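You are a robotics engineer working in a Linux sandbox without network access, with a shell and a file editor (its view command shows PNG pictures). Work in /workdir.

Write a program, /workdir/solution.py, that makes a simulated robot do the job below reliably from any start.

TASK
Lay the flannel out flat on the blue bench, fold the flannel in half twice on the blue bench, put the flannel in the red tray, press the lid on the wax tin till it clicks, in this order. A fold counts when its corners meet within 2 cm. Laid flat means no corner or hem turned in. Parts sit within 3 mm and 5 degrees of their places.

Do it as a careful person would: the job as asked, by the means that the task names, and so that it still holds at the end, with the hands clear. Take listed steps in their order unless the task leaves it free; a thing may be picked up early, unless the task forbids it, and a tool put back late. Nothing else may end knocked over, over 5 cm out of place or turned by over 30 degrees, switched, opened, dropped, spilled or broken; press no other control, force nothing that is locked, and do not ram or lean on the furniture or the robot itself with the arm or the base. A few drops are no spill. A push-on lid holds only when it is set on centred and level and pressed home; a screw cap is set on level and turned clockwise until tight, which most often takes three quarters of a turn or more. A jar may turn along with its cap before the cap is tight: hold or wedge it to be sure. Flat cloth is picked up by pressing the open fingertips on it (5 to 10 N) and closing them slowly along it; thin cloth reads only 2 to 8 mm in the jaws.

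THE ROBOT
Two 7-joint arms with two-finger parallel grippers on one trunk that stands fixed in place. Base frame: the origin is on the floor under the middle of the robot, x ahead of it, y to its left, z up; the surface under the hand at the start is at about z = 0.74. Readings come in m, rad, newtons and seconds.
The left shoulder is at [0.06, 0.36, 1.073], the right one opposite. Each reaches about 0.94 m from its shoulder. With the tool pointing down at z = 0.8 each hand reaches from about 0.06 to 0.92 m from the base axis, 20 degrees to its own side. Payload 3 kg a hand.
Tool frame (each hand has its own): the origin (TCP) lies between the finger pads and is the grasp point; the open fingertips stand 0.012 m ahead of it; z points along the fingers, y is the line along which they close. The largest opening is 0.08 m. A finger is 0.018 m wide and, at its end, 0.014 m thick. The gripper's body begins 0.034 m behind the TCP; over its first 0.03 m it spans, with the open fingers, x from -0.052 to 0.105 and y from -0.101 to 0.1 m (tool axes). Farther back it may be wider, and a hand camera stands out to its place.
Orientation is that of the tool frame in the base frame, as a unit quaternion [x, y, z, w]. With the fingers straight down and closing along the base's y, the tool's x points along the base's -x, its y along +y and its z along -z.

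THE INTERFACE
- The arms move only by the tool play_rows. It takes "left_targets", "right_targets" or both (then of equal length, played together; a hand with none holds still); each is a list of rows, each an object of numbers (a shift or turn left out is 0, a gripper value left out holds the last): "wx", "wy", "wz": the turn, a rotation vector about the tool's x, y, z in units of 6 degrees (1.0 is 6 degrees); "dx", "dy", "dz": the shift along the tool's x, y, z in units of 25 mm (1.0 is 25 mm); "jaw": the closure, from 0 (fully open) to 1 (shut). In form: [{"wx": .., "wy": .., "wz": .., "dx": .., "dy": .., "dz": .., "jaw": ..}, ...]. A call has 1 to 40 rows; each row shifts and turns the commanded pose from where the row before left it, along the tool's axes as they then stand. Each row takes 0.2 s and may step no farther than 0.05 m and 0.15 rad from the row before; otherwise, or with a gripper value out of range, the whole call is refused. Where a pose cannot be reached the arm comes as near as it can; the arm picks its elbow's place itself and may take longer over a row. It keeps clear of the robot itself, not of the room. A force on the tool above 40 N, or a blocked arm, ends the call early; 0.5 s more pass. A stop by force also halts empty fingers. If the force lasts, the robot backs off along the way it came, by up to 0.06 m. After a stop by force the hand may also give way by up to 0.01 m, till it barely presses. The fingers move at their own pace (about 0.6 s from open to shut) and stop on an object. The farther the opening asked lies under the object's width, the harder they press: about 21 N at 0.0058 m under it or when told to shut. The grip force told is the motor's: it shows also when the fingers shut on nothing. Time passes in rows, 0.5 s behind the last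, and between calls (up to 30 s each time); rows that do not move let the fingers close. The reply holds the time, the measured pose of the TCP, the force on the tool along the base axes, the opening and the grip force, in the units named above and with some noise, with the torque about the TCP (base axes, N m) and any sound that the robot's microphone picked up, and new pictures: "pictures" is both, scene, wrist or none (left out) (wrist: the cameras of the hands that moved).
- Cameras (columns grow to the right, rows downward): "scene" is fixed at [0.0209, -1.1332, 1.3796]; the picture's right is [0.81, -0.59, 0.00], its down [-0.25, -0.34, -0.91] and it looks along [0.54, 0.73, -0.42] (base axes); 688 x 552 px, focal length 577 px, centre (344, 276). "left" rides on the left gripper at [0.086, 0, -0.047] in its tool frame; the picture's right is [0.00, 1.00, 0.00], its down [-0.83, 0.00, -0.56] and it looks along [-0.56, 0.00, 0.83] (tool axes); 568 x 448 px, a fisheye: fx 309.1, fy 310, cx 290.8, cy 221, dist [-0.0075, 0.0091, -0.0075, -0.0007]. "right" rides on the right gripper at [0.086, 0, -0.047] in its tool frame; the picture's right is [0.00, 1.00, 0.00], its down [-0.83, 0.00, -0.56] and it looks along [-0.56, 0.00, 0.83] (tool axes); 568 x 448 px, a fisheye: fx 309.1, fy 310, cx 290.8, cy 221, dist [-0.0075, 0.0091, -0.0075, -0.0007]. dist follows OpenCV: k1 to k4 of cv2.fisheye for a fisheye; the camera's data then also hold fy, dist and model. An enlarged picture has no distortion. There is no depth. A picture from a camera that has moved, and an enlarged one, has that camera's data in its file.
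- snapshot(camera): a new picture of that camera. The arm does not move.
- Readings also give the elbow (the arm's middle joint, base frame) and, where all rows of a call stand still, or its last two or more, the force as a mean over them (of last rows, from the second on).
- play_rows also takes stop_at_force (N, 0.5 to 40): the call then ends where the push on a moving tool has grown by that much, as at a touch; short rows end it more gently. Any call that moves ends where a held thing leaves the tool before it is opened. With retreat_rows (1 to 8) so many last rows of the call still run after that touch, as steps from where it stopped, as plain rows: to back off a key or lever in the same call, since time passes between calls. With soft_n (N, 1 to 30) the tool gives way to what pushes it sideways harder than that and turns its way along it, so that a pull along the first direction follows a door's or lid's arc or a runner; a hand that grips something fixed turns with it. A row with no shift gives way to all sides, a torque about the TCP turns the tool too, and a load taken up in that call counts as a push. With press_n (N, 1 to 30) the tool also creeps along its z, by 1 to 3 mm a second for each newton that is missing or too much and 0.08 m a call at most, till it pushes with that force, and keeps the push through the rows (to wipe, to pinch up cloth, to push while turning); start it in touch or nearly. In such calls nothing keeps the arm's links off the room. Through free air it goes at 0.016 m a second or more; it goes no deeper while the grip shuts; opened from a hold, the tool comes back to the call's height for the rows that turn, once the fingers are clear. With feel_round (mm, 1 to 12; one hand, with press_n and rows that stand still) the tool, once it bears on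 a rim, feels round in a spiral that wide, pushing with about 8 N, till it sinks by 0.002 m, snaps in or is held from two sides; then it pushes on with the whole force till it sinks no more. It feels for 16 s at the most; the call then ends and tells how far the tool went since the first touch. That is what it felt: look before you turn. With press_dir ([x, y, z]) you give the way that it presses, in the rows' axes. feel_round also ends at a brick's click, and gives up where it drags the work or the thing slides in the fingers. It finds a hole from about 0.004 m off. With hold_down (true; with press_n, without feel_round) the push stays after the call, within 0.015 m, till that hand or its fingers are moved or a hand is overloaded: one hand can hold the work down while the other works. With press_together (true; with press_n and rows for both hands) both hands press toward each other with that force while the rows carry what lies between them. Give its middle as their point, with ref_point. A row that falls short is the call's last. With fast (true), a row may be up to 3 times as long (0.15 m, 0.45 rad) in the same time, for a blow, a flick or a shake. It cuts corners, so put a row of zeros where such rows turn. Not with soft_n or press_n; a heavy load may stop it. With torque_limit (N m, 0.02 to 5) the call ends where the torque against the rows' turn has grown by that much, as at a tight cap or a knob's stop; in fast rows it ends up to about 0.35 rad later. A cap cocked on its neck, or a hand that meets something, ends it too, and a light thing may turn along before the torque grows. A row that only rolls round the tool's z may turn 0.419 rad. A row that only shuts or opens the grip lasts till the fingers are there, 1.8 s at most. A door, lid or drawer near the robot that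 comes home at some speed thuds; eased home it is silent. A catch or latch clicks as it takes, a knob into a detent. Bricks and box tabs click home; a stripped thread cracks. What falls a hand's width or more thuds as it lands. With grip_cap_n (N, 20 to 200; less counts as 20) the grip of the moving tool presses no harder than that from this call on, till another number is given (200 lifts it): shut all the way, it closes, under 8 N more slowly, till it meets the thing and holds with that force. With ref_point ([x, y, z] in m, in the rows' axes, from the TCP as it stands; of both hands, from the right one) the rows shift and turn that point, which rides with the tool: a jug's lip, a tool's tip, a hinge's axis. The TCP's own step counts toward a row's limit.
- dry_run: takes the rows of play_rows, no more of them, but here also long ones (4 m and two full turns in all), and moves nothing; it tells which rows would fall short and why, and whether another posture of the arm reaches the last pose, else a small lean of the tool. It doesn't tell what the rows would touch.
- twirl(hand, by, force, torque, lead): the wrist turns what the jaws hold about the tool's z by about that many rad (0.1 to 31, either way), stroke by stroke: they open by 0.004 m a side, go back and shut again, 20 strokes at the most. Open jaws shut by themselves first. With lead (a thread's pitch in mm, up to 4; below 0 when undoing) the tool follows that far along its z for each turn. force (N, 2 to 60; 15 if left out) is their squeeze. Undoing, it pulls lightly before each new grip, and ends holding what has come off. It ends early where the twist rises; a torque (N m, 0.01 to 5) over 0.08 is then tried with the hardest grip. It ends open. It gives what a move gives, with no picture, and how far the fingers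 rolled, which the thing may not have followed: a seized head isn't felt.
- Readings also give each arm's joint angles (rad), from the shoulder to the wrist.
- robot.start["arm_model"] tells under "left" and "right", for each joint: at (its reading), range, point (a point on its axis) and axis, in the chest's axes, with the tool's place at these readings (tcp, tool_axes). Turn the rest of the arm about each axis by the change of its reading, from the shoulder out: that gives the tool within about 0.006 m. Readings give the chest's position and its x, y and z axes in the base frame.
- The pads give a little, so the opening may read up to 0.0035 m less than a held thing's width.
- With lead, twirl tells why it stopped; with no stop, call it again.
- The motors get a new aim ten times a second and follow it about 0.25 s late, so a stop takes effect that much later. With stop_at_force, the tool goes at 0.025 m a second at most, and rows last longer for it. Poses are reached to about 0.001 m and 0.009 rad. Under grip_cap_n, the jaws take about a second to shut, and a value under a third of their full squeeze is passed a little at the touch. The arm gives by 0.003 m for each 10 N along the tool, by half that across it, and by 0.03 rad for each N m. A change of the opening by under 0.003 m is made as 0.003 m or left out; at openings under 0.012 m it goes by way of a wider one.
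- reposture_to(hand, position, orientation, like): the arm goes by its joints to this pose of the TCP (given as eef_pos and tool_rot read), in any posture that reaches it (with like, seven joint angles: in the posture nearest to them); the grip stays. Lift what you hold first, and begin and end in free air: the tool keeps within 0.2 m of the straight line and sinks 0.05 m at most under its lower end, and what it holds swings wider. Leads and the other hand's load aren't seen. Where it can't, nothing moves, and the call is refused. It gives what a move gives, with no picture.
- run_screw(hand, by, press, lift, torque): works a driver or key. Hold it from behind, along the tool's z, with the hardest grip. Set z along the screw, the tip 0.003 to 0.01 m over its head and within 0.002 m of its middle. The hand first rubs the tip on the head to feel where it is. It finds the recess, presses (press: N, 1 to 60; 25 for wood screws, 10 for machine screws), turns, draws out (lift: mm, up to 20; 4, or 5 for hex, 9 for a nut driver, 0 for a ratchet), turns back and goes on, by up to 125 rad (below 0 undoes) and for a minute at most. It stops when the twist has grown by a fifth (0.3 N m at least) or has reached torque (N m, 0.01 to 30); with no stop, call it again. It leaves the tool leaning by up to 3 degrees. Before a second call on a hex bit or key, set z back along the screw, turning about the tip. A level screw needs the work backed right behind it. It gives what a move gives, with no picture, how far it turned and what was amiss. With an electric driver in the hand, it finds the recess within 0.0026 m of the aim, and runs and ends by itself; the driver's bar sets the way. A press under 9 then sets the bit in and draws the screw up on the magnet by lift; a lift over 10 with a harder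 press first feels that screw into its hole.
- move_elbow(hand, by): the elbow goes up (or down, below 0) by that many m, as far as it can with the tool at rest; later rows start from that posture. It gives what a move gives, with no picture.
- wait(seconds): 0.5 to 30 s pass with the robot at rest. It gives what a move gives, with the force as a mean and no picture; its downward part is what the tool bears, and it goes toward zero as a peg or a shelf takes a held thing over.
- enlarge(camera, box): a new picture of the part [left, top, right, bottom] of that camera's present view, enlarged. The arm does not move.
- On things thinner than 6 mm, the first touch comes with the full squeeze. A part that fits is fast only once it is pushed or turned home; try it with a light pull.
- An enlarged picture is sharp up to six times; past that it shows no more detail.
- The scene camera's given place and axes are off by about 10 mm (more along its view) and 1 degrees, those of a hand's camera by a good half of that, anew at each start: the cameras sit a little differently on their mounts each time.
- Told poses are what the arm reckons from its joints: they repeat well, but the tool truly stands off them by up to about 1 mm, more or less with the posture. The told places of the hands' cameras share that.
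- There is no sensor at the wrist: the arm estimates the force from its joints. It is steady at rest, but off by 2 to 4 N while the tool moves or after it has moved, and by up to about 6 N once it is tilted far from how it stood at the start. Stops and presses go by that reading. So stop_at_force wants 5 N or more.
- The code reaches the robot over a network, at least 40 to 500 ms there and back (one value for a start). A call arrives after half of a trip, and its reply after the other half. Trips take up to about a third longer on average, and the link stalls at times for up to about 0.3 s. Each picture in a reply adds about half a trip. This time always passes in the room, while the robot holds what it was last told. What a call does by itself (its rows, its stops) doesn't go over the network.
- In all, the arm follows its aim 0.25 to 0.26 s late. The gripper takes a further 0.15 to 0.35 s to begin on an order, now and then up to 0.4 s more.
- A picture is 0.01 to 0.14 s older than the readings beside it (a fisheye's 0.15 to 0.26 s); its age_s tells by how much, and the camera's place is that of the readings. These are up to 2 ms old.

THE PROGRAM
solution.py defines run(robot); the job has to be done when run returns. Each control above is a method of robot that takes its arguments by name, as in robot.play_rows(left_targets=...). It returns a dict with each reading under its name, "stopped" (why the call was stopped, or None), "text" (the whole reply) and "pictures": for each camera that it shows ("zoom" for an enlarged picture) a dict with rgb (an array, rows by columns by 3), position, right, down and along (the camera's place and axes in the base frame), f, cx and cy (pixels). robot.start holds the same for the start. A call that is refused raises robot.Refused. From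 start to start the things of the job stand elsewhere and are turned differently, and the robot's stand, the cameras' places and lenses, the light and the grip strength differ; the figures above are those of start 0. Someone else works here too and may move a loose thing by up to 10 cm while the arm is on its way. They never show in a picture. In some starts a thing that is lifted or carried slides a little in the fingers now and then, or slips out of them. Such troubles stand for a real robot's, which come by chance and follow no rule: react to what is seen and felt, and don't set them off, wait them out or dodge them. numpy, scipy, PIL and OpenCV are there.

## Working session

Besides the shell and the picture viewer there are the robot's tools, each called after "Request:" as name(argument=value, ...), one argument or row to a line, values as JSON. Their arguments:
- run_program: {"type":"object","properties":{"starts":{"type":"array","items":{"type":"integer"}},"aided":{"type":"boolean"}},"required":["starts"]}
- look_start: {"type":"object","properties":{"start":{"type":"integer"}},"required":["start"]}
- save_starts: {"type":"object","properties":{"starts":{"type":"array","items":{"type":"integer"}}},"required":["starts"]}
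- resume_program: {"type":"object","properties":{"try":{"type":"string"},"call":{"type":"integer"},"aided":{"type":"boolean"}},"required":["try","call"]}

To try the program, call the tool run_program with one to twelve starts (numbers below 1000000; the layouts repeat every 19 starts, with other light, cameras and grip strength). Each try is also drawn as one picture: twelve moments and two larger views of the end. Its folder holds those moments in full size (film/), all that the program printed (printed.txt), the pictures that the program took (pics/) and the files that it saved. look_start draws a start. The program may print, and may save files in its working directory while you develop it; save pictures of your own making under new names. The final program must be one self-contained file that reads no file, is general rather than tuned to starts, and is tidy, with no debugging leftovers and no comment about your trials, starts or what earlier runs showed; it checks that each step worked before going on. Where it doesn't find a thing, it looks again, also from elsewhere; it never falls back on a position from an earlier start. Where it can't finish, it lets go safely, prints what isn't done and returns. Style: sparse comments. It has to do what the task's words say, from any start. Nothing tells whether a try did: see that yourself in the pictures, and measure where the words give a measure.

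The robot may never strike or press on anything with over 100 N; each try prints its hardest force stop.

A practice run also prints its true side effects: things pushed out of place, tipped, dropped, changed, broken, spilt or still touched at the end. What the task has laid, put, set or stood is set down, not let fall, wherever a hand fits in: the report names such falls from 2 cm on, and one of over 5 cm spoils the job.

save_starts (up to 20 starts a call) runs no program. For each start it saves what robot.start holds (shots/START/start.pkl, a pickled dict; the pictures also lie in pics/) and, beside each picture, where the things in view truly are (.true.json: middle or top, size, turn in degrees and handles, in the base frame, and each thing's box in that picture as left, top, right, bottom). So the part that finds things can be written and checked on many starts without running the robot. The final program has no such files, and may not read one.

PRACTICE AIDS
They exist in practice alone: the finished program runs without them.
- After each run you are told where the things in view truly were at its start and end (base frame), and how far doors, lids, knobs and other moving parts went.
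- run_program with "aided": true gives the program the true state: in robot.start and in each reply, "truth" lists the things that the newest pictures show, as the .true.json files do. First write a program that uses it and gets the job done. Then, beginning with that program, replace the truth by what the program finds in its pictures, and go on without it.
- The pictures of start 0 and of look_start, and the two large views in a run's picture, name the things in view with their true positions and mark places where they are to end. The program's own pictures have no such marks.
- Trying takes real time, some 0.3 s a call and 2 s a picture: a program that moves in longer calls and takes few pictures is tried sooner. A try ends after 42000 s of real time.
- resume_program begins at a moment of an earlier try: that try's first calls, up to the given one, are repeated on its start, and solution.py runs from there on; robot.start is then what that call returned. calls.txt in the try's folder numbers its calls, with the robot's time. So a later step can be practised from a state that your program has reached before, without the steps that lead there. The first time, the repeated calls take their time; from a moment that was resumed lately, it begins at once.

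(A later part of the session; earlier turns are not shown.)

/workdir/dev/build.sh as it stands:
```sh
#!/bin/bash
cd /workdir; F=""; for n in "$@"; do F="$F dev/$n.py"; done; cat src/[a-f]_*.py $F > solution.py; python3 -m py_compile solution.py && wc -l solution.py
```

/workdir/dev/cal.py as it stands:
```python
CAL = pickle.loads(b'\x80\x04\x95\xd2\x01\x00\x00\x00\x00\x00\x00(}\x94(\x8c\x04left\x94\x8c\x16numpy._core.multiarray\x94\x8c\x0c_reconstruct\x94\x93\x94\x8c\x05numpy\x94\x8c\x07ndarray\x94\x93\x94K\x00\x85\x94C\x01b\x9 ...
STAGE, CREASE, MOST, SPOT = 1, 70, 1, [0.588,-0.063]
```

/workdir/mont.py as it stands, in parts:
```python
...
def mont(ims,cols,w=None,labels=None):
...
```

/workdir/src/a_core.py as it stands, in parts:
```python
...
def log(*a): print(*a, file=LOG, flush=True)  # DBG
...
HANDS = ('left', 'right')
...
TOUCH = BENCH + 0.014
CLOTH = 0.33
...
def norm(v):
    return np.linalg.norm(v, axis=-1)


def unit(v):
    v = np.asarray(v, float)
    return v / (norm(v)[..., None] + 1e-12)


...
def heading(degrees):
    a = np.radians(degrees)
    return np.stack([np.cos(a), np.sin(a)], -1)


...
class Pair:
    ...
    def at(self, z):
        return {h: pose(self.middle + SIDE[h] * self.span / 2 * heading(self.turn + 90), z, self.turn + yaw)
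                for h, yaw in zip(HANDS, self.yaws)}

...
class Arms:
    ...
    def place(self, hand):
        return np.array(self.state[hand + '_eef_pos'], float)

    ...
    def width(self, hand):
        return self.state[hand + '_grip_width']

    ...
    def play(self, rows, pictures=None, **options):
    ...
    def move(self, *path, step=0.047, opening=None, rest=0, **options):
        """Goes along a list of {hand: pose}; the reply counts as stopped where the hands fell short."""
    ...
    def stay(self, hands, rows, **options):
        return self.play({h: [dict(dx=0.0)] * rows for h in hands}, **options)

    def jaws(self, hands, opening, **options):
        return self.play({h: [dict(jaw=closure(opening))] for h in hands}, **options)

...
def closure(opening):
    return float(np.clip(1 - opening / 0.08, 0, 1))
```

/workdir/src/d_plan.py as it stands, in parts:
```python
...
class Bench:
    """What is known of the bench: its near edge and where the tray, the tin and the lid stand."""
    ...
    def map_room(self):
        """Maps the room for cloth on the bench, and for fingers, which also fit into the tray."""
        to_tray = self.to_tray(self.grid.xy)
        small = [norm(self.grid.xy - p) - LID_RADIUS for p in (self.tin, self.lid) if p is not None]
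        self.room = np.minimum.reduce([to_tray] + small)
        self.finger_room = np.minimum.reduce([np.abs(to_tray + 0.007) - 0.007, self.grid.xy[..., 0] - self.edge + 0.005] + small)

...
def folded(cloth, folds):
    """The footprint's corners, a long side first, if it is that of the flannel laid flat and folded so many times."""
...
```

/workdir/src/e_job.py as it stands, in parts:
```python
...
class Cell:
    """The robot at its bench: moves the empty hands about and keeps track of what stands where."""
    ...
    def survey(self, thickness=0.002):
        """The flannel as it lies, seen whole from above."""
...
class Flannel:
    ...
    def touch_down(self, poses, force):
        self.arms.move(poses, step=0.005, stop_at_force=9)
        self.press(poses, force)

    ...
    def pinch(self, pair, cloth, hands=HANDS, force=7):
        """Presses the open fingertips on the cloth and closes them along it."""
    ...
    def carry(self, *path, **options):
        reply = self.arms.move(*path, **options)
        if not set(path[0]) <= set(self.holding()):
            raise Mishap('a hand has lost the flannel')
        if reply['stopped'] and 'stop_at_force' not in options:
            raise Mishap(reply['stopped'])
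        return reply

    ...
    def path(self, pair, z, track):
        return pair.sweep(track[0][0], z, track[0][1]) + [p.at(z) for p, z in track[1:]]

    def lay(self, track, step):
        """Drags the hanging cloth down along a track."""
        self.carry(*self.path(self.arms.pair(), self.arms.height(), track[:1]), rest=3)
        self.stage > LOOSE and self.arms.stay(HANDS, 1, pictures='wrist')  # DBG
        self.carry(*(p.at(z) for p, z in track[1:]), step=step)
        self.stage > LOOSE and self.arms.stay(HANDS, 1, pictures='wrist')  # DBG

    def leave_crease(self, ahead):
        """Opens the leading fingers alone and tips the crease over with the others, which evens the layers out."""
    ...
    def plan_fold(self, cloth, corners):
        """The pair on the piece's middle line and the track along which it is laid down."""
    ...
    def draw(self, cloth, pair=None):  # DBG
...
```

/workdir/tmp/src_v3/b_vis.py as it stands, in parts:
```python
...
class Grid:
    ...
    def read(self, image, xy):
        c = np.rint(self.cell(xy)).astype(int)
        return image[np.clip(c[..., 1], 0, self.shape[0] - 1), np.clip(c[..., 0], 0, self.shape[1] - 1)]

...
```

View /workdir/tmp/m.png

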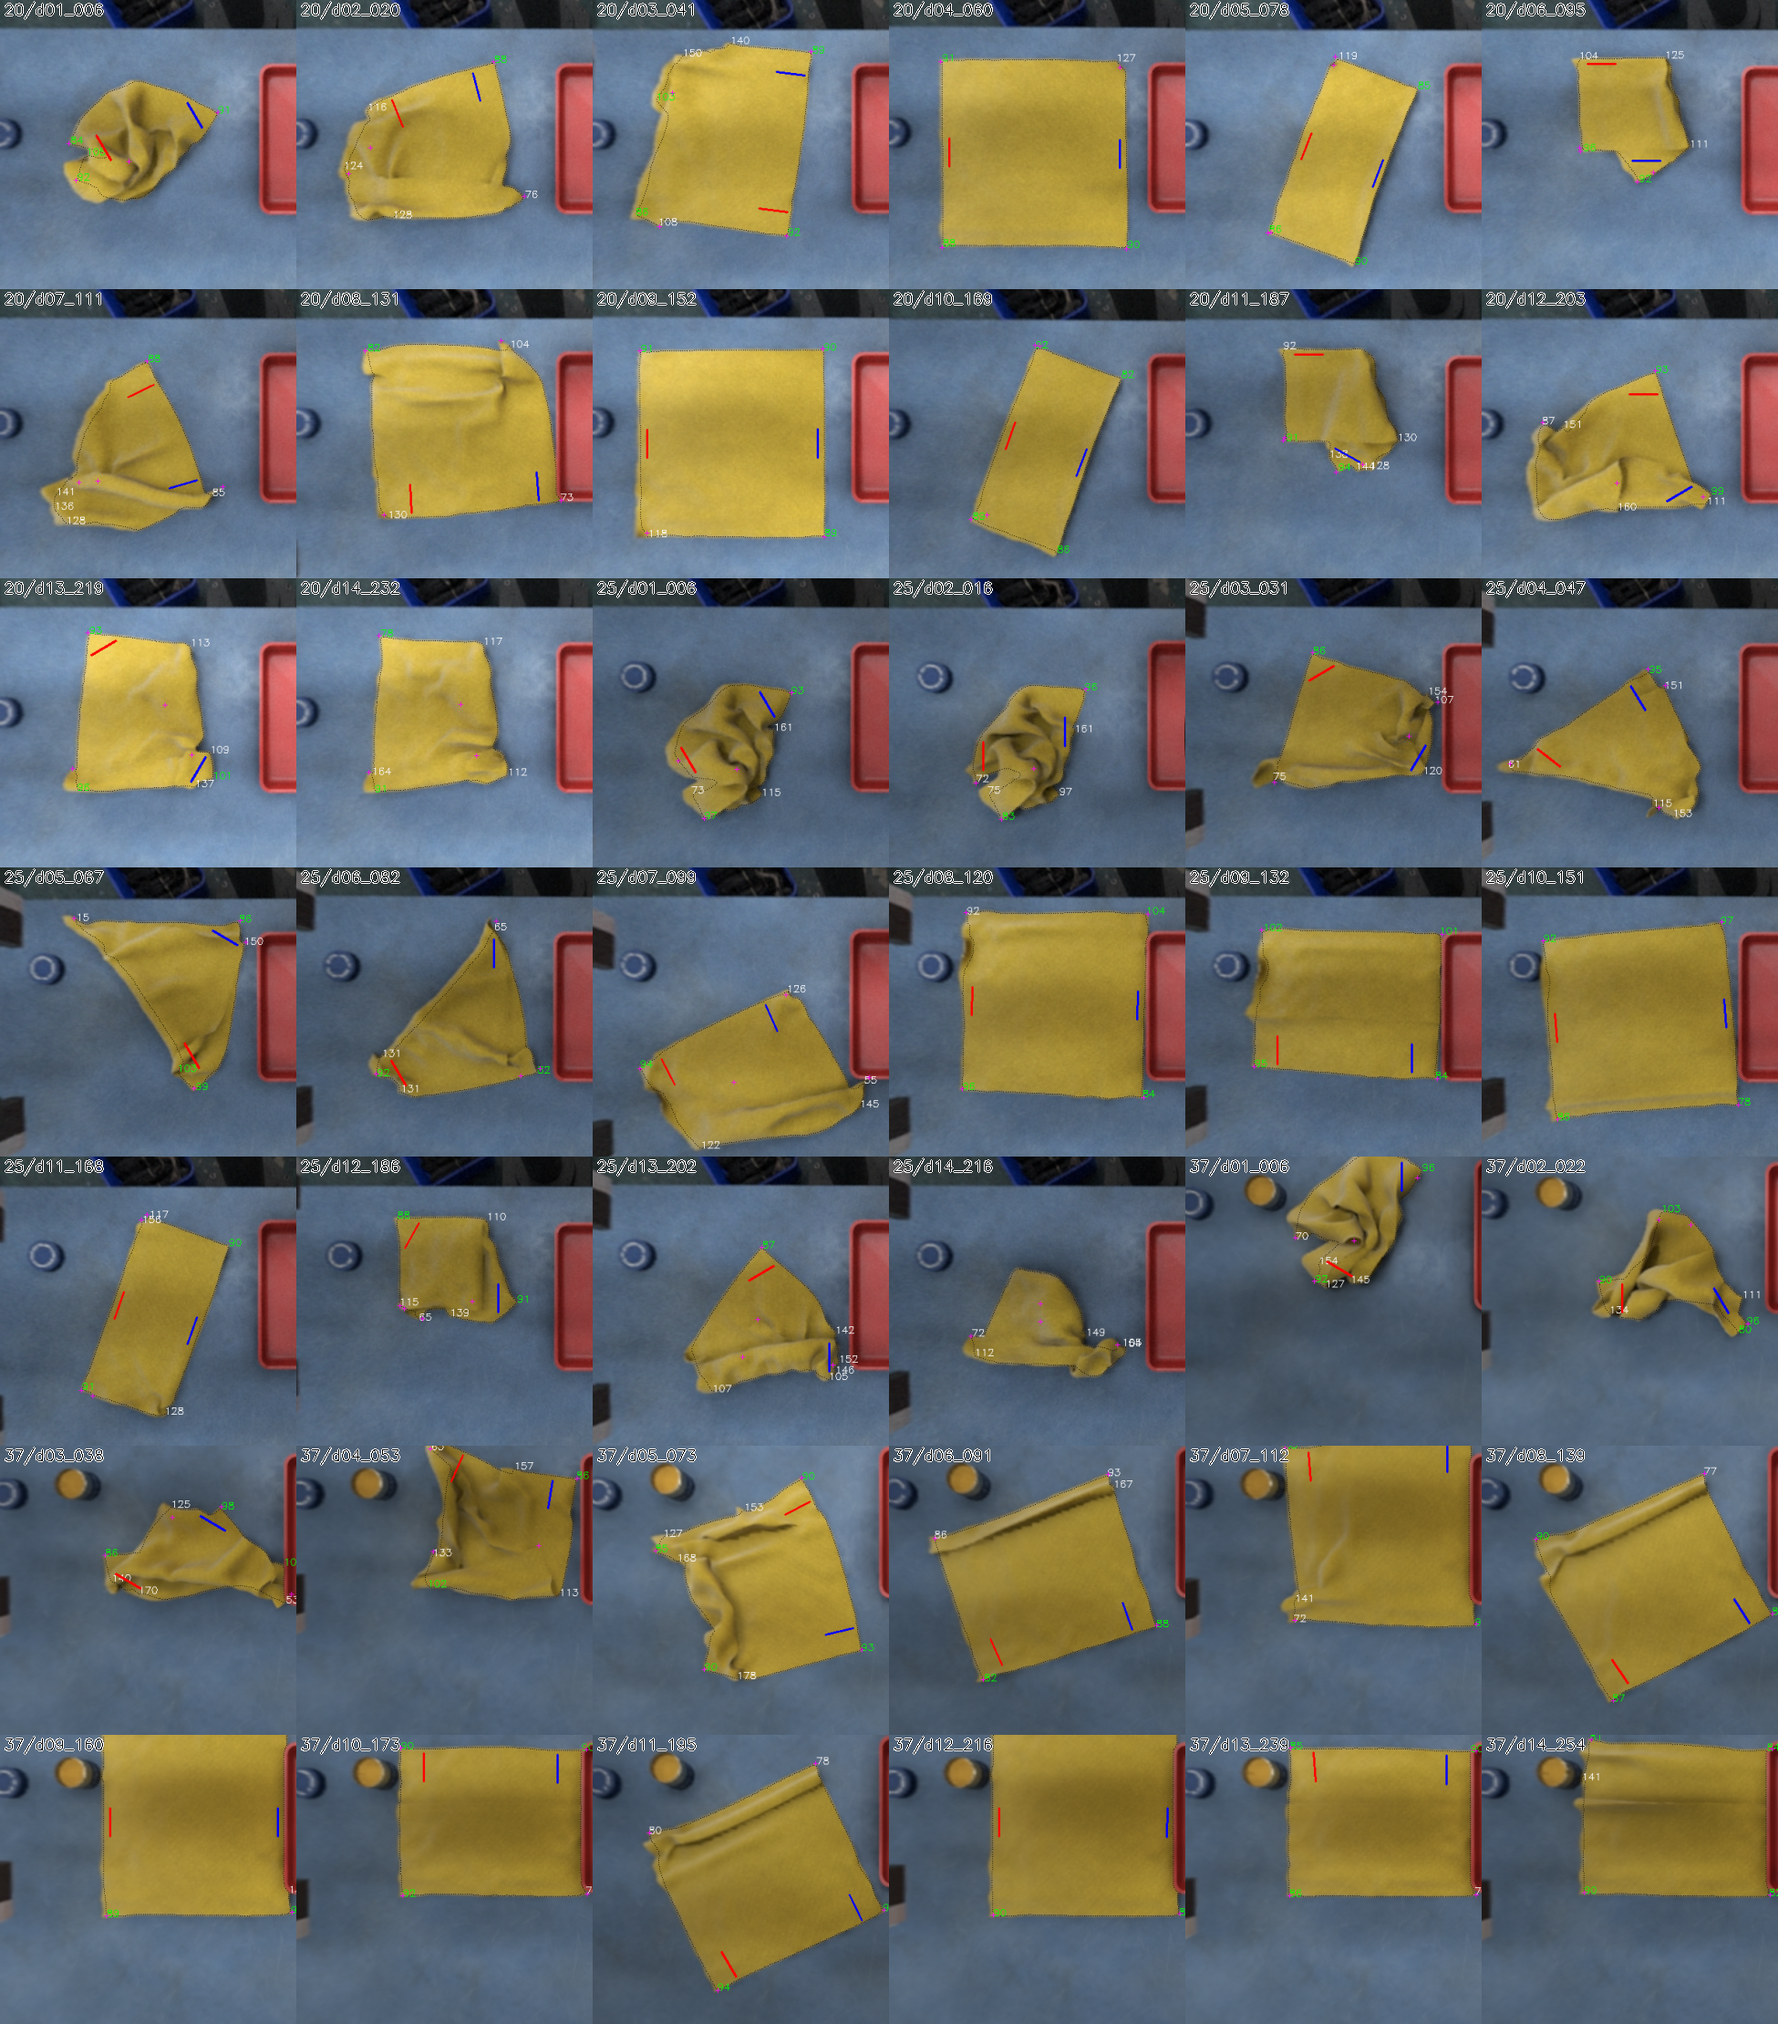

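```bash
cd /workdir; python3 dev/fb.py 025 2>&1 | grep -A1 "fold [01]" | cut -c1-220; grep -h -E "UNDER|HOLD fold" runs/025_*/log.txt | awk '/HOLD/{printf "\n%s", $3} /UNDER/{printf " %s %s %s %.2f", $2,$3,$4,$5}'
```

```text
025_start20 fold 0 way 1.0 w ['0.0025', '0.0025'] before u [-163.7 -154.8  171.3  171.1] v [-170.2  152.9 -165.   167.1]
      hang z [ 1. 13.  1.  1.] v [  68.2  171.5 -176.   -63.7]  end u [-147.5 -138.6 -142.2 -142.2] v [-170.7  152.8 -167.8  168.5] z [ 3. 15.  1.  1.]
025_start20 fold 1 way -1.0 w ['0.0038', '0.0025'] before u [-169.4 -166.4  169.9  154.2] v [-78.5 -73.2 -76.8 -73. ]
      hang z [ 1.  1.  1. 15.] v [-55. -46.  55.  46.]  end u [-138. -192. -175. -131.] v [-78.  24.  53. -79.] z [ 1. 10.  1.  1.]
025_start20 fold 0 way 1.0 w ['0.0025', '0.0025'] before u [-166.2 -169.8  160.8  167.2] v [-166.5  163.5 -153.9  165.1]
      hang z [ 1.  1. 18.  1.] v [  65.3  179.8 -173.6  -71.5]  end u [-149.8 -148.2 -126.2 -141.3] v [-167.3  167.4 -150.2  168.9] z [2. 1. 1. 1.]
025_start20 fold 1 way -1.0 w ['0.0023', '0.0025'] before u [-166.3 -148.9  168.4  170. ] v [-81.4 -58.  -83.3 -76.4]
      hang z [3. 1. 1. 1.] v [-58.2 -30.2  37.7  50.7]  end u [-138. -180. -132. -195.] v [-79.  63. -77.  15.] z [3. 1. 1. 1.]
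025_start21 HOLD fold 0 ['MISHAP the lower layer has stayed behind']
025_start21 fold 0 way 1.0 w ['0.0024', '0.0024'] before u [-165.6 -150.4  169.3  168.5] v [-169.   154.3 -162.   164. ]
      hang z [ 3. 18.  7.  8.] v [  71.3  167.1 -174.4  -64.1]  end u [-147.8 -130.1 -142.3 -140.7] v [-169.8  152.7 -164.6  170.1] z [ 6. 22.  1.  3.]
025_start21 fold 1 way -1.0 w ['0.004', '0.0024'] before u [-170.5 -165.3  169.5  152.2] v [-77.  -71.5 -73.7 -62.9]
      hang z [ 5.  1.  3. 21.] v [-56.2 -49.3  54.7  50.7]  end u [-143. -177. -180. -110.] v [-71.  41.  38. -62.] z [ 2. 11.  9.  1.]
025_start25 HOLD fold 0 ['MISHAP the lower layer has stayed behind']
025_start25 fold 0 way 1.0 w ['0.0025', '0.0025'] before u [-158.6 -164.2  163.4  165.2] v [-161.7  160.9 -163.1  162.9]
      hang z [1. 1. 6. 3.] v [  31.6  192.4 -183.3  -40.7]  end u [-120.6 -147.3 -143.7 -140.9] v [-171.6  156.  -169.4  167.9] z [2. 1. 1. 1.]
025_start25 fold 1 way -1.0 w ['0.0029', '0.0029'] before u [-166.7 -169.3  158.8  170.5] v [-83.6 -60.5 -81.9 -75.4]
      hang z [1. 3. 1. 1.] v [-53.2 -34.2  33.7  53.7]  end u [-155. -137. -132. -124.] v [-35. -67. -75.  55.] z [13. 13. 11.  1.]
025_start28 fold 0 way 1.0 w ['0.0027', '0.0027'] before u [-162.2 -168.3  164.9  168.8] v [-166.4  165.9 -168.2  164.8]
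      hang z [1. 2. 3. 1.] v [  61.8  184.2 -183.7  -62.3]  end u [-149.9 -148.6 -145.4 -143.2] v [-164.2  171.5 -167.8  168.2] z [2. 3. 1. 1.]
025_start28 fold 1 way -1.0 w ['0.0034', '0.0027'] before u [-165.7 -169.3  170.   166.7] v [-79.4 -74.9 -80.  -74.5]
      hang z [3. 1. 3. 1.] v [-48.5 -45.5  42.5  51.5]  end u [-139. -162. -135. -126.] v [-73. -19. -81.  12.] z [ 2. 15.  1.  1.]
025_start28 fold 0 way 1.0 w ['0.0027', '0.0027'] before u [-166.1 -166.1  165.9  168.8] v [-166.6  167.5 -170.5  162.5]
      hang z [1. 1. 4. 8.] v [  64.5  183.5 -183.2  -64.9]  end u [-149.8 -145.7 -144.1 -139.1] v [-167.3  169.4 -168.4  168.6] z [3. 1. 1. 1.]
025_start28 fold 1 way -1.0 w ['0.0038', '0.0039'] before u [-166.4 -167.5  170.3  169.6] v [-80.8 -75.1 -79.4 -72.7]
      hang z [4. 1. 1. 1.] v [-47. -44.  43.  48.]  end u [-141. -144. -134. -140.] v [-80. -75. -83. -78.] z [8. 4. 3. 4.]
025_start32 fold 0 way 1.0 w ['0.0027', '0.0027'] before u [-168.1 -166.3  166.5  160.2] v [-167.6  165.2 -159.3  163.8]
      hang z [1. 1. 1. 8.] v [ -39.7  211.4 -210.5   38.7]  end u [-149.7 -146.  -145.8 -136.3] v [-167.9  168.1 -162.5  171.1] z [3. 1. 1. 1.]
025_start32 HOLD fold 1 ['MISHAP the lower layer has stayed behind']
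025_start32 HOLD fold 0 ['MISHAP the lower layer has stayed behind']
025_start37 HOLD fold 0 ['MISHAP the lower layer has stayed behind']
025_start37 HOLD fold 0 ['MISHAP the lower layer has stayed behind']

0 left 302 243 0.00 right 286 231 0.07
1 left 301 242 -0.03 right 285 233 -0.01
0 left 298 242 0.01 right 286 234 0.05
1 left 301 243 -0.05 right 285 233 -0.01
0 left 298 233 0.56
0 left 301 234 0.07 right 279 247 0.08
1 left 298 234 0.04 right 278 248 -0.01
0 left 292 233 0.30
0 left 291 233 0.10 right 282 232 -0.02
1 left 292 235 -0.05 right 281 232 -0.06
0 left 279 222 0.06 right 292 242 0.06
1 left 279 222 -0.02 right 290 244 -0.01
0 left 278 223 0.05 right 291 244 0.07
1 left 282 223 -0.02 right 292 244 -0.00
0 left 299 254 -0.03 right 292 241 -0.01
1 left 299 255 -0.03 right 292 243 0.36
0 left 300 255 0.31
0 left 270 242 0.45
0 left 271 240 0.45
```

```bash
cd /workdir; cat > dev/fp.py <<'EOF'
"""Wrist pictures taken during the folds of a stage."""
import sys,glob,os,cv2
sys.path.insert(0,'/workdir'); from mont import mont
stage=sys.argv[1]; which=[int(x) for x in sys.argv[2].split(',')]; ims=[];lab=[]
for r in sys.argv[3:]:
  for d in sorted(glob.glob(f'/workdir/runs/{r}*')):
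    nums=sorted({int(os.path.basename(f)[:3]) for f in glob.glob(d+'/pics/*t.json')})[1:]
    k=-1; n=None
    for l in open(d+'/log.txt'):
        if l.startswith('HOLD fold '+stage): n=0
        if l.startswith('STAGE'): n=None
        if l.startswith('#') and 'play_rows' in l and l.strip().endswith(']'):
            k+=1
            if n is not None:
                if n in which:
                    for h in ('left','right'):
                        f=f'{d}/pics/{nums[k]:03d}_{h}.png'
                        if os.path.exists(f): ims.append(cv2.imread(f)); lab.append(f"{d.split('start')[1]} {l.split()[0]} {h}")
                n+=1
cv2.imwrite('/workdir/tmp/m.png',mont(ims,4,480,lab))
EOF
python3 dev/fp.py 1 1 025
```

```text
(no output)
```

View /workdir/tmp/m.png

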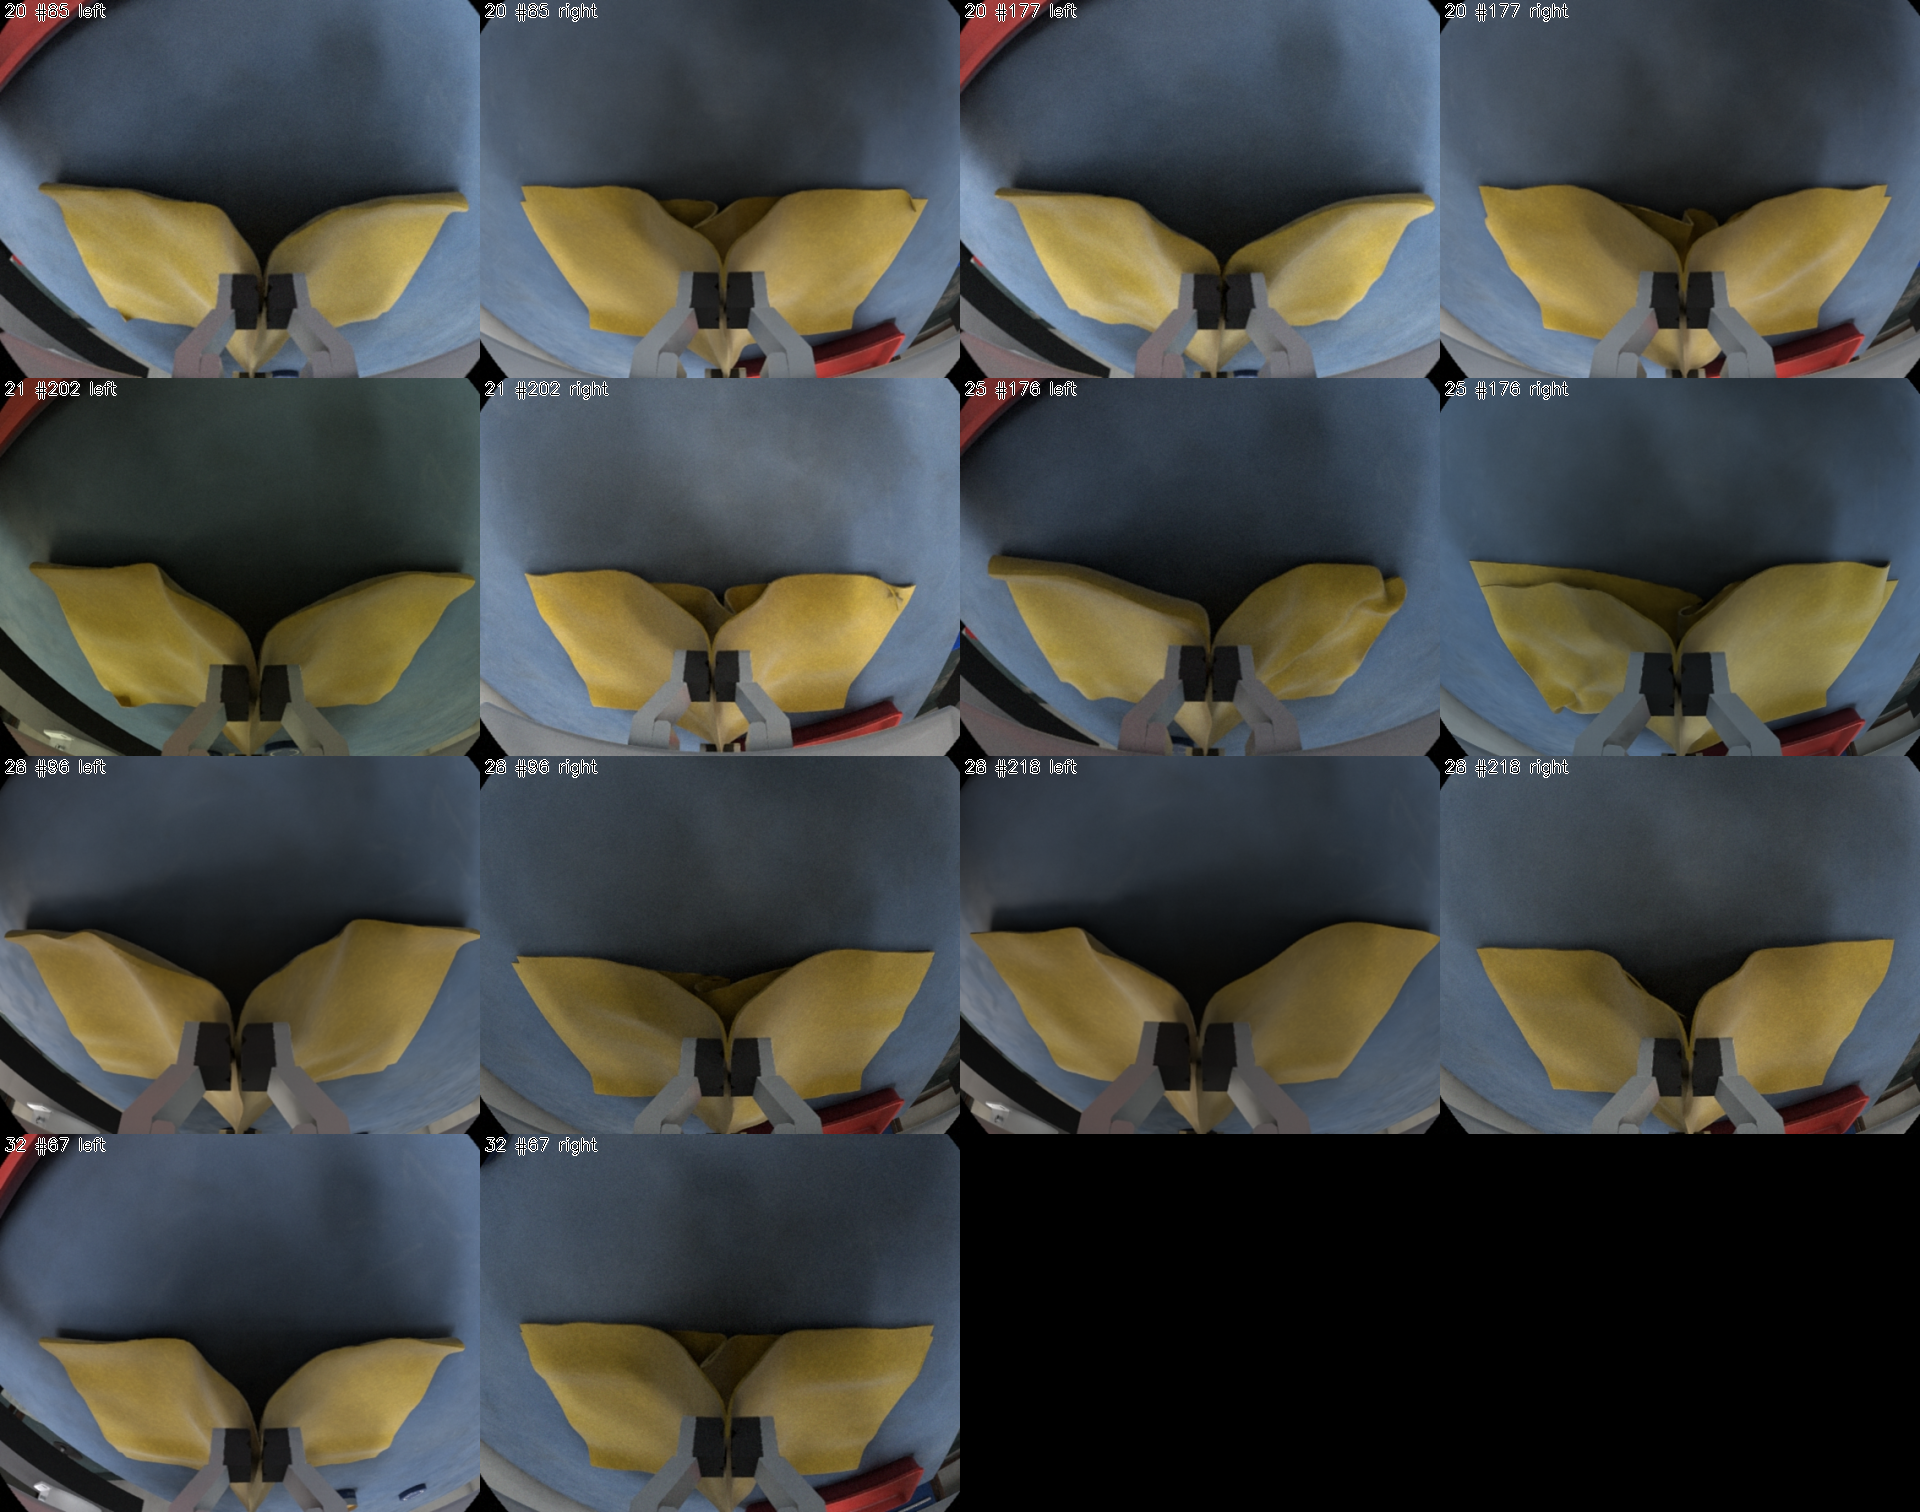

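```bash
cd /workdir; cat > dev/at.py <<'EOF'
"""dev/at.py RUN CALL: writes dev/cal.py for resuming at a STAGE line's call."""
import sys,re,numpy as np
d,call=sys.argv[1],int(sys.argv[2]); crease=0; widths=None
H=lambda a:np.array([np.cos(np.radians(a)),np.sin(np.radians(a))])
for l in open(f'/workdir/runs/{d}/log.txt'):
    if l.startswith('HOLD fold'):
        n=[float(x) for x in re.findall(r'-?\d+\.?\d*(?:e-?\d+)?',l)]; end,turn=np.array(n[4:6]),n[6]
    if 'TRUE' in l: mid=np.array(eval(re.search(r'\[\[.*\]\]',l).group(0)))[:,:2].mean(0)
    if l.startswith('SHAPE'): c=np.array(eval(re.search(r'\[\[.*\]\]',l).group(0))).mean(0)
    if l.startswith('STAGE') and int(l.split()[3])==call:
        stage=int(l.split()[1])
        if stage>0: crease=turn if (end-mid)@H(turn)>0 else turn+180
        break
open('/workdir/dev/cal.py','w').write('CAL = pickle.loads(%r)\n'%open(f'/workdir/runs/{d}/cal.pkl','rb').read()+f'STAGE, CREASE, MOST, SPOT = {stage}, {crease}, {sys.argv[3] if len(sys.argv)>3 else 1}, {c.round(3).tolist()}\n')
print(stage,crease,c)
EOF
cat > dev/r2.py <<'EOF'
def setup(robot):
    cell = Cell(robot)
    cell.mounts, _, edge, tray, tin, lid = CAL
    cell.bench = b = Bench(edge)
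    b.tray, b.tin, b.lid = tray, tin, lid
    b.map_room()
    cell.spot = np.array(SPOT)
    f = Flannel(cell)
    f.stage, f.crease = STAGE, heading(CREASE)
    return cell, f, cell.arms


def snap(arms, label):
    arms.stay(HANDS, 1, pictures='wrist')
    c = np.array(arms.truth['flannel']['own_corners'])
    print(label, 'w %.1f %.1f' % tuple(arms.width(h) * 1e3 for h in HANDS), 'z %.1f %.1f' % tuple((arms.place(h)[2] - TOUCH) * 1e3 for h in HANDS),
          'maxgap %.1f' % (norm(c[:, None] - c).max() * 1e3), (c * 1e3).round().astype(int).tolist())


def finish(cell, f, pair, track):
    arms = cell.arms
    f.carry(pair.at(TOUCH + 0.05)); snap(arms, 'lift')
    f.carry(pair.at(TOUCH + 0.21), step=0.035)
    f.lay(track, 0.02)
    f.leave_crease(unit(track[-1][0].middle - track[0][0].middle))
    cell.spot = track[-1][0].middle - f.crease * CLOTH / 4
    cloth = cell.survey(0.008); f.draw(cloth); print('accepted', folded(cloth, 2) is not None); snap(arms, 'end')
EOF
cat > dev/v1.py <<'EOF'
def run(robot):
    cell, f, arms = setup(robot)
    cloth = cell.survey(0.006)
    pair, track = f.plan_fold(cloth, folded(cloth, 1))
    first, second = sorted(HANDS, key=lambda h: -pair.at(0)[h][:2] @ f.crease)
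    f.pinch(pair, cloth, [first], 8)
    arms.move({second: pair.at(TOUCH + 0.06)[second]})
    for z in (0.025, 0.045, 0.07):
        arms.move({first: pair.at(TOUCH + z)[first]}); snap(arms, f'L{z}')
    arms.move({first: pair.at(TOUCH + 0.03)[first]}); snap(arms, 'L back')
    f.touch_down({second: pair.at(TOUCH)[second]}, 4); snap(arms, 'down')
    arms.play({second: [dict(jaw=closure(o * (o > 0.016))) for o in np.linspace(arms.width(second), 0, 8)[1:]]}, grip_cap_n=20); snap(arms, 'shut')
    arms.move(pair.at(TOUCH + 0.03))
    finish(cell, f, pair, track)
EOF
cat > dev/pp.py <<'EOF'
"""All wrist pictures of a run, cropped."""
import sys,glob,os,cv2
sys.path.insert(0,'/workdir'); from mont import mont
d=sorted(glob.glob(f'/workdir/runs/{sys.argv[1]}*'))[0]; hands=sys.argv[2].split(','); a,b=(int(x) for x in sys.argv[3:5])
fs=[f for n in sorted({os.path.basename(f)[:3] for f in glob.glob(d+'/pics/*.png')})[a:b] for h in hands for f in glob.glob(f'{d}/pics/{n}_{h}.png')]
cv2.imwrite('/workdir/tmp/m.png',mont([cv2.imread(f)[100:] for f in fs],4,440,[os.path.basename(f) for f in fs]))
EOF
python3 dev/at.py 025_start32 58; dev/build.sh cal r2 v1; sed -n 55,60p runs/025_start32/calls.txt; grep -E "^#5[5-9] " runs/025_start32/log.txt | cut -c1-60
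```

```text
1 62.0 [ 0.6265 -0.1975]
1623 solution.py
55 130.4 s play_rows
56 132.1 s play_rows
57 133.0 s play_rows
58 135.8 s play_rows
59 136.7 s dry_run
60 138.9 s play_rows
#55 play_rows t=130.4 real=16.7 stop=None l:[  0.5286  -0.05
#56 play_rows t=132.1 real=9.4 stop=None l:[  0.5389  -0.034
#57 play_rows t=133.0 real=5.8 stop=None l:[  0.5382  -0.034
#58 play_rows t=135.8 real=9.1 stop=None l:[  0.6179  -0.061
#59 dry 21 every row is in reach
```

Request:
resume_program(
  try="025_start32",
  call=58,
  aided=true,
)

```text
start 32: the program crashed; ended at 173 s after 24 calls; force stops 0; side effects: bf flannel is still touched; picture: runs/026_start32/film.png
truly, at the start (base frame, m): flannel middle [0.578, -0.204, 0.761], its own corners [[0.602, -0.215, 0.741], [0.683, -0.254, 0.741], [0.61, -0.3, 0.741], [0.438, -0.132, 0.741]], 33% lying open; blue bench top [0.748, -0.3, 0.74], turned -90.0 degrees; red tray top [0.6, 0.13, 0.744], turned -90.0 degrees; wax tin middle [0.632, -0.435, 0.753], turned 69.0 degrees; wax tin lid middle [0.747, -0.594, 0.746], turned -99.0 degrees; red tray middle [0.6, 0.13, 0.755], turned -90.0 degrees
truly, at the end (base frame, m): flannel middle [0.63, -0.183, 0.751], its own corners [[0.479, -0.158, 0.741], [0.476, -0.166, 0.741], [0.697, -0.314, 0.743], [0.695, -0.311, 0.741]], 39% lying open; blue bench top [0.748, -0.3, 0.74], turned -90.0 degrees; red tray top [0.6, 0.13, 0.744], turned -90.0 degrees; wax tin middle [0.632, -0.435, 0.753], turned 69.0 degrees; wax tin lid middle [0.747, -0.594, 0.746], turned -99.0 degrees; red tray middle [0.6, 0.13, 0.755], turned -90.0 degrees
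L0.025 w 4.3 44.8 z 24.9 60.0 maxgap 323.1 [[459, -168, 741], [456, -177, 741], [738, -331, 743], [735, -328, 741]]
L0.045 w 4.3 44.8 z 45.0 60.0 maxgap 308.9 [[468, -167, 741], [465, -175, 741], [734, -324, 743], [731, -321, 741]]
L0.07 w 4.3 44.8 z 70.2 60.0 maxgap 276.1 [[485, -169, 741], [482, -177, 741], [723, -309, 743], [720, -306, 741]]
L back w 4.3 44.8 z 29.7 60.0 maxgap 278.0 [[485, -168, 741], [482, -177, 741], [724, -310, 743], [720, -306, 741]]
down w 4.3 44.8 z 29.7 3.2 maxgap 273.7 [[485, -169, 741], [481, -177, 741], [719, -311, 743], [717, -308, 741]]
shut w 4.3 0.0 z 29.8 3.3 maxgap 267.5 [[479, -159, 741], [476, -167, 741], [697, -314, 743], [695, -311, 741]]
Traceback (most recent call last):
  File "solution.py", line 1623, in run
    finish(cell, f, pair, track)
    ~~~~~~^^^^^^^^^^^^^^^^^^^^^^
  File "solution.py", line 1604, in finish
    f.carry(pair.at(TOUCH + 0.05)); snap(arms, 'lift')
    ~~~~~~~^^^^^^^^^^^^^^^^^^^^^^^
  File "solution.py", line 1088, in carry
    raise Mishap('a hand has lost the flannel')
<run_path>.Mishap: a hand has lost the flannel
```

```bash
cd /workdir; python3 dev/pp.py 026 left,right 2 9
```

```text
(no output)
```

View /workdir/tmp/m.png

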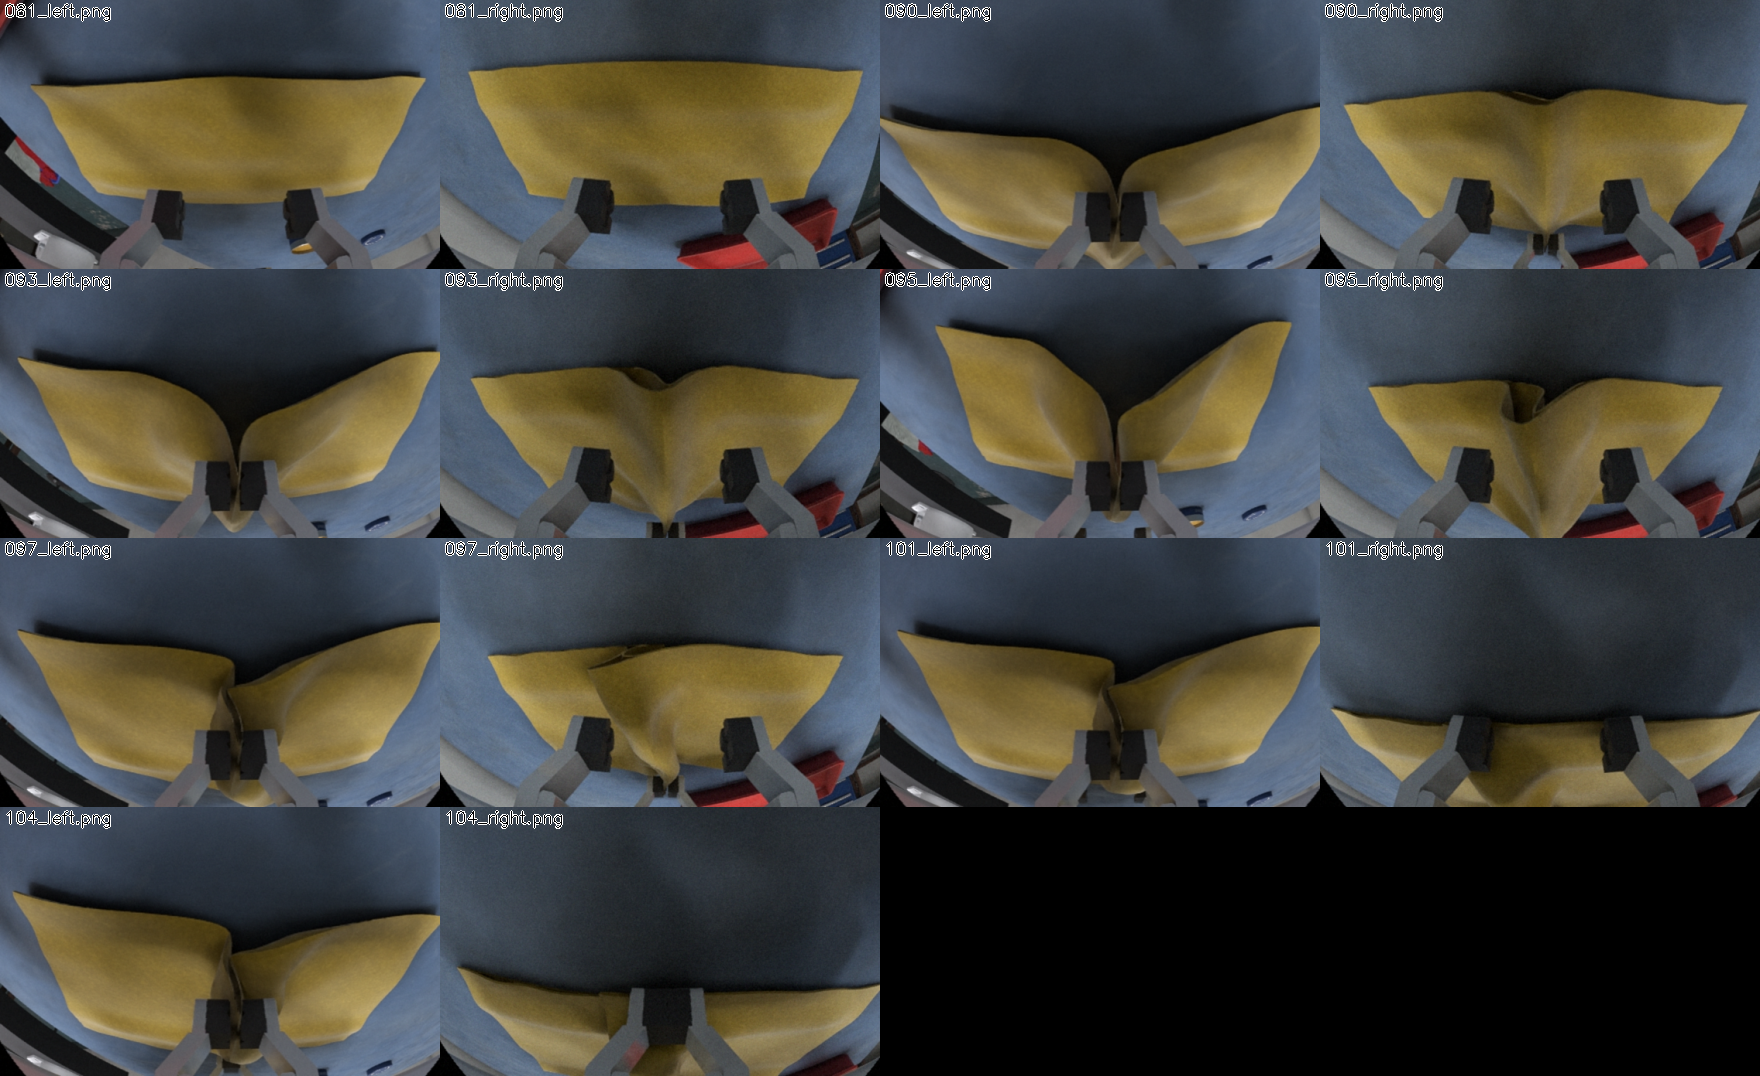

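```bash
cd /workdir; cat > dev/v1.py <<'EOF'
def run(robot):
    cell, f, arms = setup(robot)
    cloth = cell.survey(0.006)
    pair, track = f.plan_fold(cloth, folded(cloth, 1))
    print(pair.at(0))
    first, second = sorted(HANDS, key=lambda h: -pair.at(0)[h][:2] @ f.crease)
    f.pinch(pair, cloth, [first], 8)
    arms.move({second: pair.at(TOUCH + 0.07)[second], first: pair.at(TOUCH + 0.065)[first]}, opening=None)
    arms.jaws([second], 0.055); snap(arms, 'up')
    arms.move({second: pair.at(TOUCH + 0.003)[second]}, step=0.03); snap(arms, 'down')
    arms.play({second: [dict(jaw=closure(o * (o > 0.016))) for o in np.linspace(arms.width(second), 0, 8)[1:]]}, grip_cap_n=20); snap(arms, 'shut')
    arms.move(pair.at(TOUCH + 0.065))
    finish(cell, f, pair, track)
EOF
sed -i 's/f.carry(pair.at(TOUCH + 0.05)); snap(arms, .lift.)/f.carry(pair.at(TOUCH + 0.07)); snap(arms, "lift")/' dev/r2.py; dev/build.sh cal r2 v1
```

```text
1622 solution.py
```

Request:
resume_program(
  try="025_start32",
  call=58,
  aided=true,
)

```text
start 32: the program ran to its end; ended at 185 s after 28 calls; force stops 0; side effects: none; picture: runs/027_start32/film.png
truly, at the start (base frame, m): flannel middle [0.578, -0.204, 0.761], its own corners [[0.602, -0.215, 0.741], [0.683, -0.254, 0.741], [0.61, -0.3, 0.741], [0.438, -0.132, 0.741]], 33% lying open; blue bench top [0.748, -0.3, 0.74], turned -90.0 degrees; red tray top [0.6, 0.13, 0.744], turned -90.0 degrees; wax tin middle [0.632, -0.435, 0.753], turned 69.0 degrees; wax tin lid middle [0.747, -0.594, 0.746], turned -99.0 degrees; red tray middle [0.6, 0.13, 0.755], turned -90.0 degrees
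truly, at the end (base frame, m): flannel middle [0.53, -0.163, 0.745], its own corners [[0.592, -0.254, 0.741], [0.571, -0.261, 0.741], [0.594, -0.253, 0.743], [0.607, -0.24, 0.743]], 27% lying open; blue bench top [0.748, -0.3, 0.74], turned -90.0 degrees; red tray top [0.6, 0.13, 0.744], turned -90.0 degrees; wax tin middle [0.632, -0.435, 0.753], turned 69.0 degrees; wax tin lid middle [0.747, -0.594, 0.746], turned -99.0 degrees; red tray middle [0.6, 0.13, 0.755], turned -90.0 degrees
{'left': array([   0.6601,   -0.1371,    0.    , -118.8541,    0.    ]), 'right': array([ 0.5935, -0.2578,  0.    , 61.1459,  0.    ])}
up w 4.3 54.8 z 65.2 70.0 maxgap 283.2 [[483, -164, 741], [480, -172, 741], [725, -311, 743], [723, -308, 741]]
down w 4.3 54.8 z 65.2 3.6 maxgap 283.2 [[483, -164, 741], [481, -173, 741], [725, -311, 743], [723, -308, 741]]
shut w 4.3 4.3 z 65.2 3.3 maxgap 259.1 [[488, -176, 741], [491, -194, 742], [696, -313, 743], [711, -308, 741]]
lift w 4.3 4.3 z 70.5 70.4 maxgap 179.9 [[502, -218, 741], [510, -237, 749], [641, -312, 742], [656, -311, 741]]
accepted True
end w 44.8 44.6 z 326.3 326.0 maxgap 41.7 [[592, -254, 741], [571, -261, 741], [594, -253, 743], [607, -240, 743]]
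```

```bash
cd /workdir; python3 dev/pp.py 027 left,right 3 11
```

```text
(no output)
```

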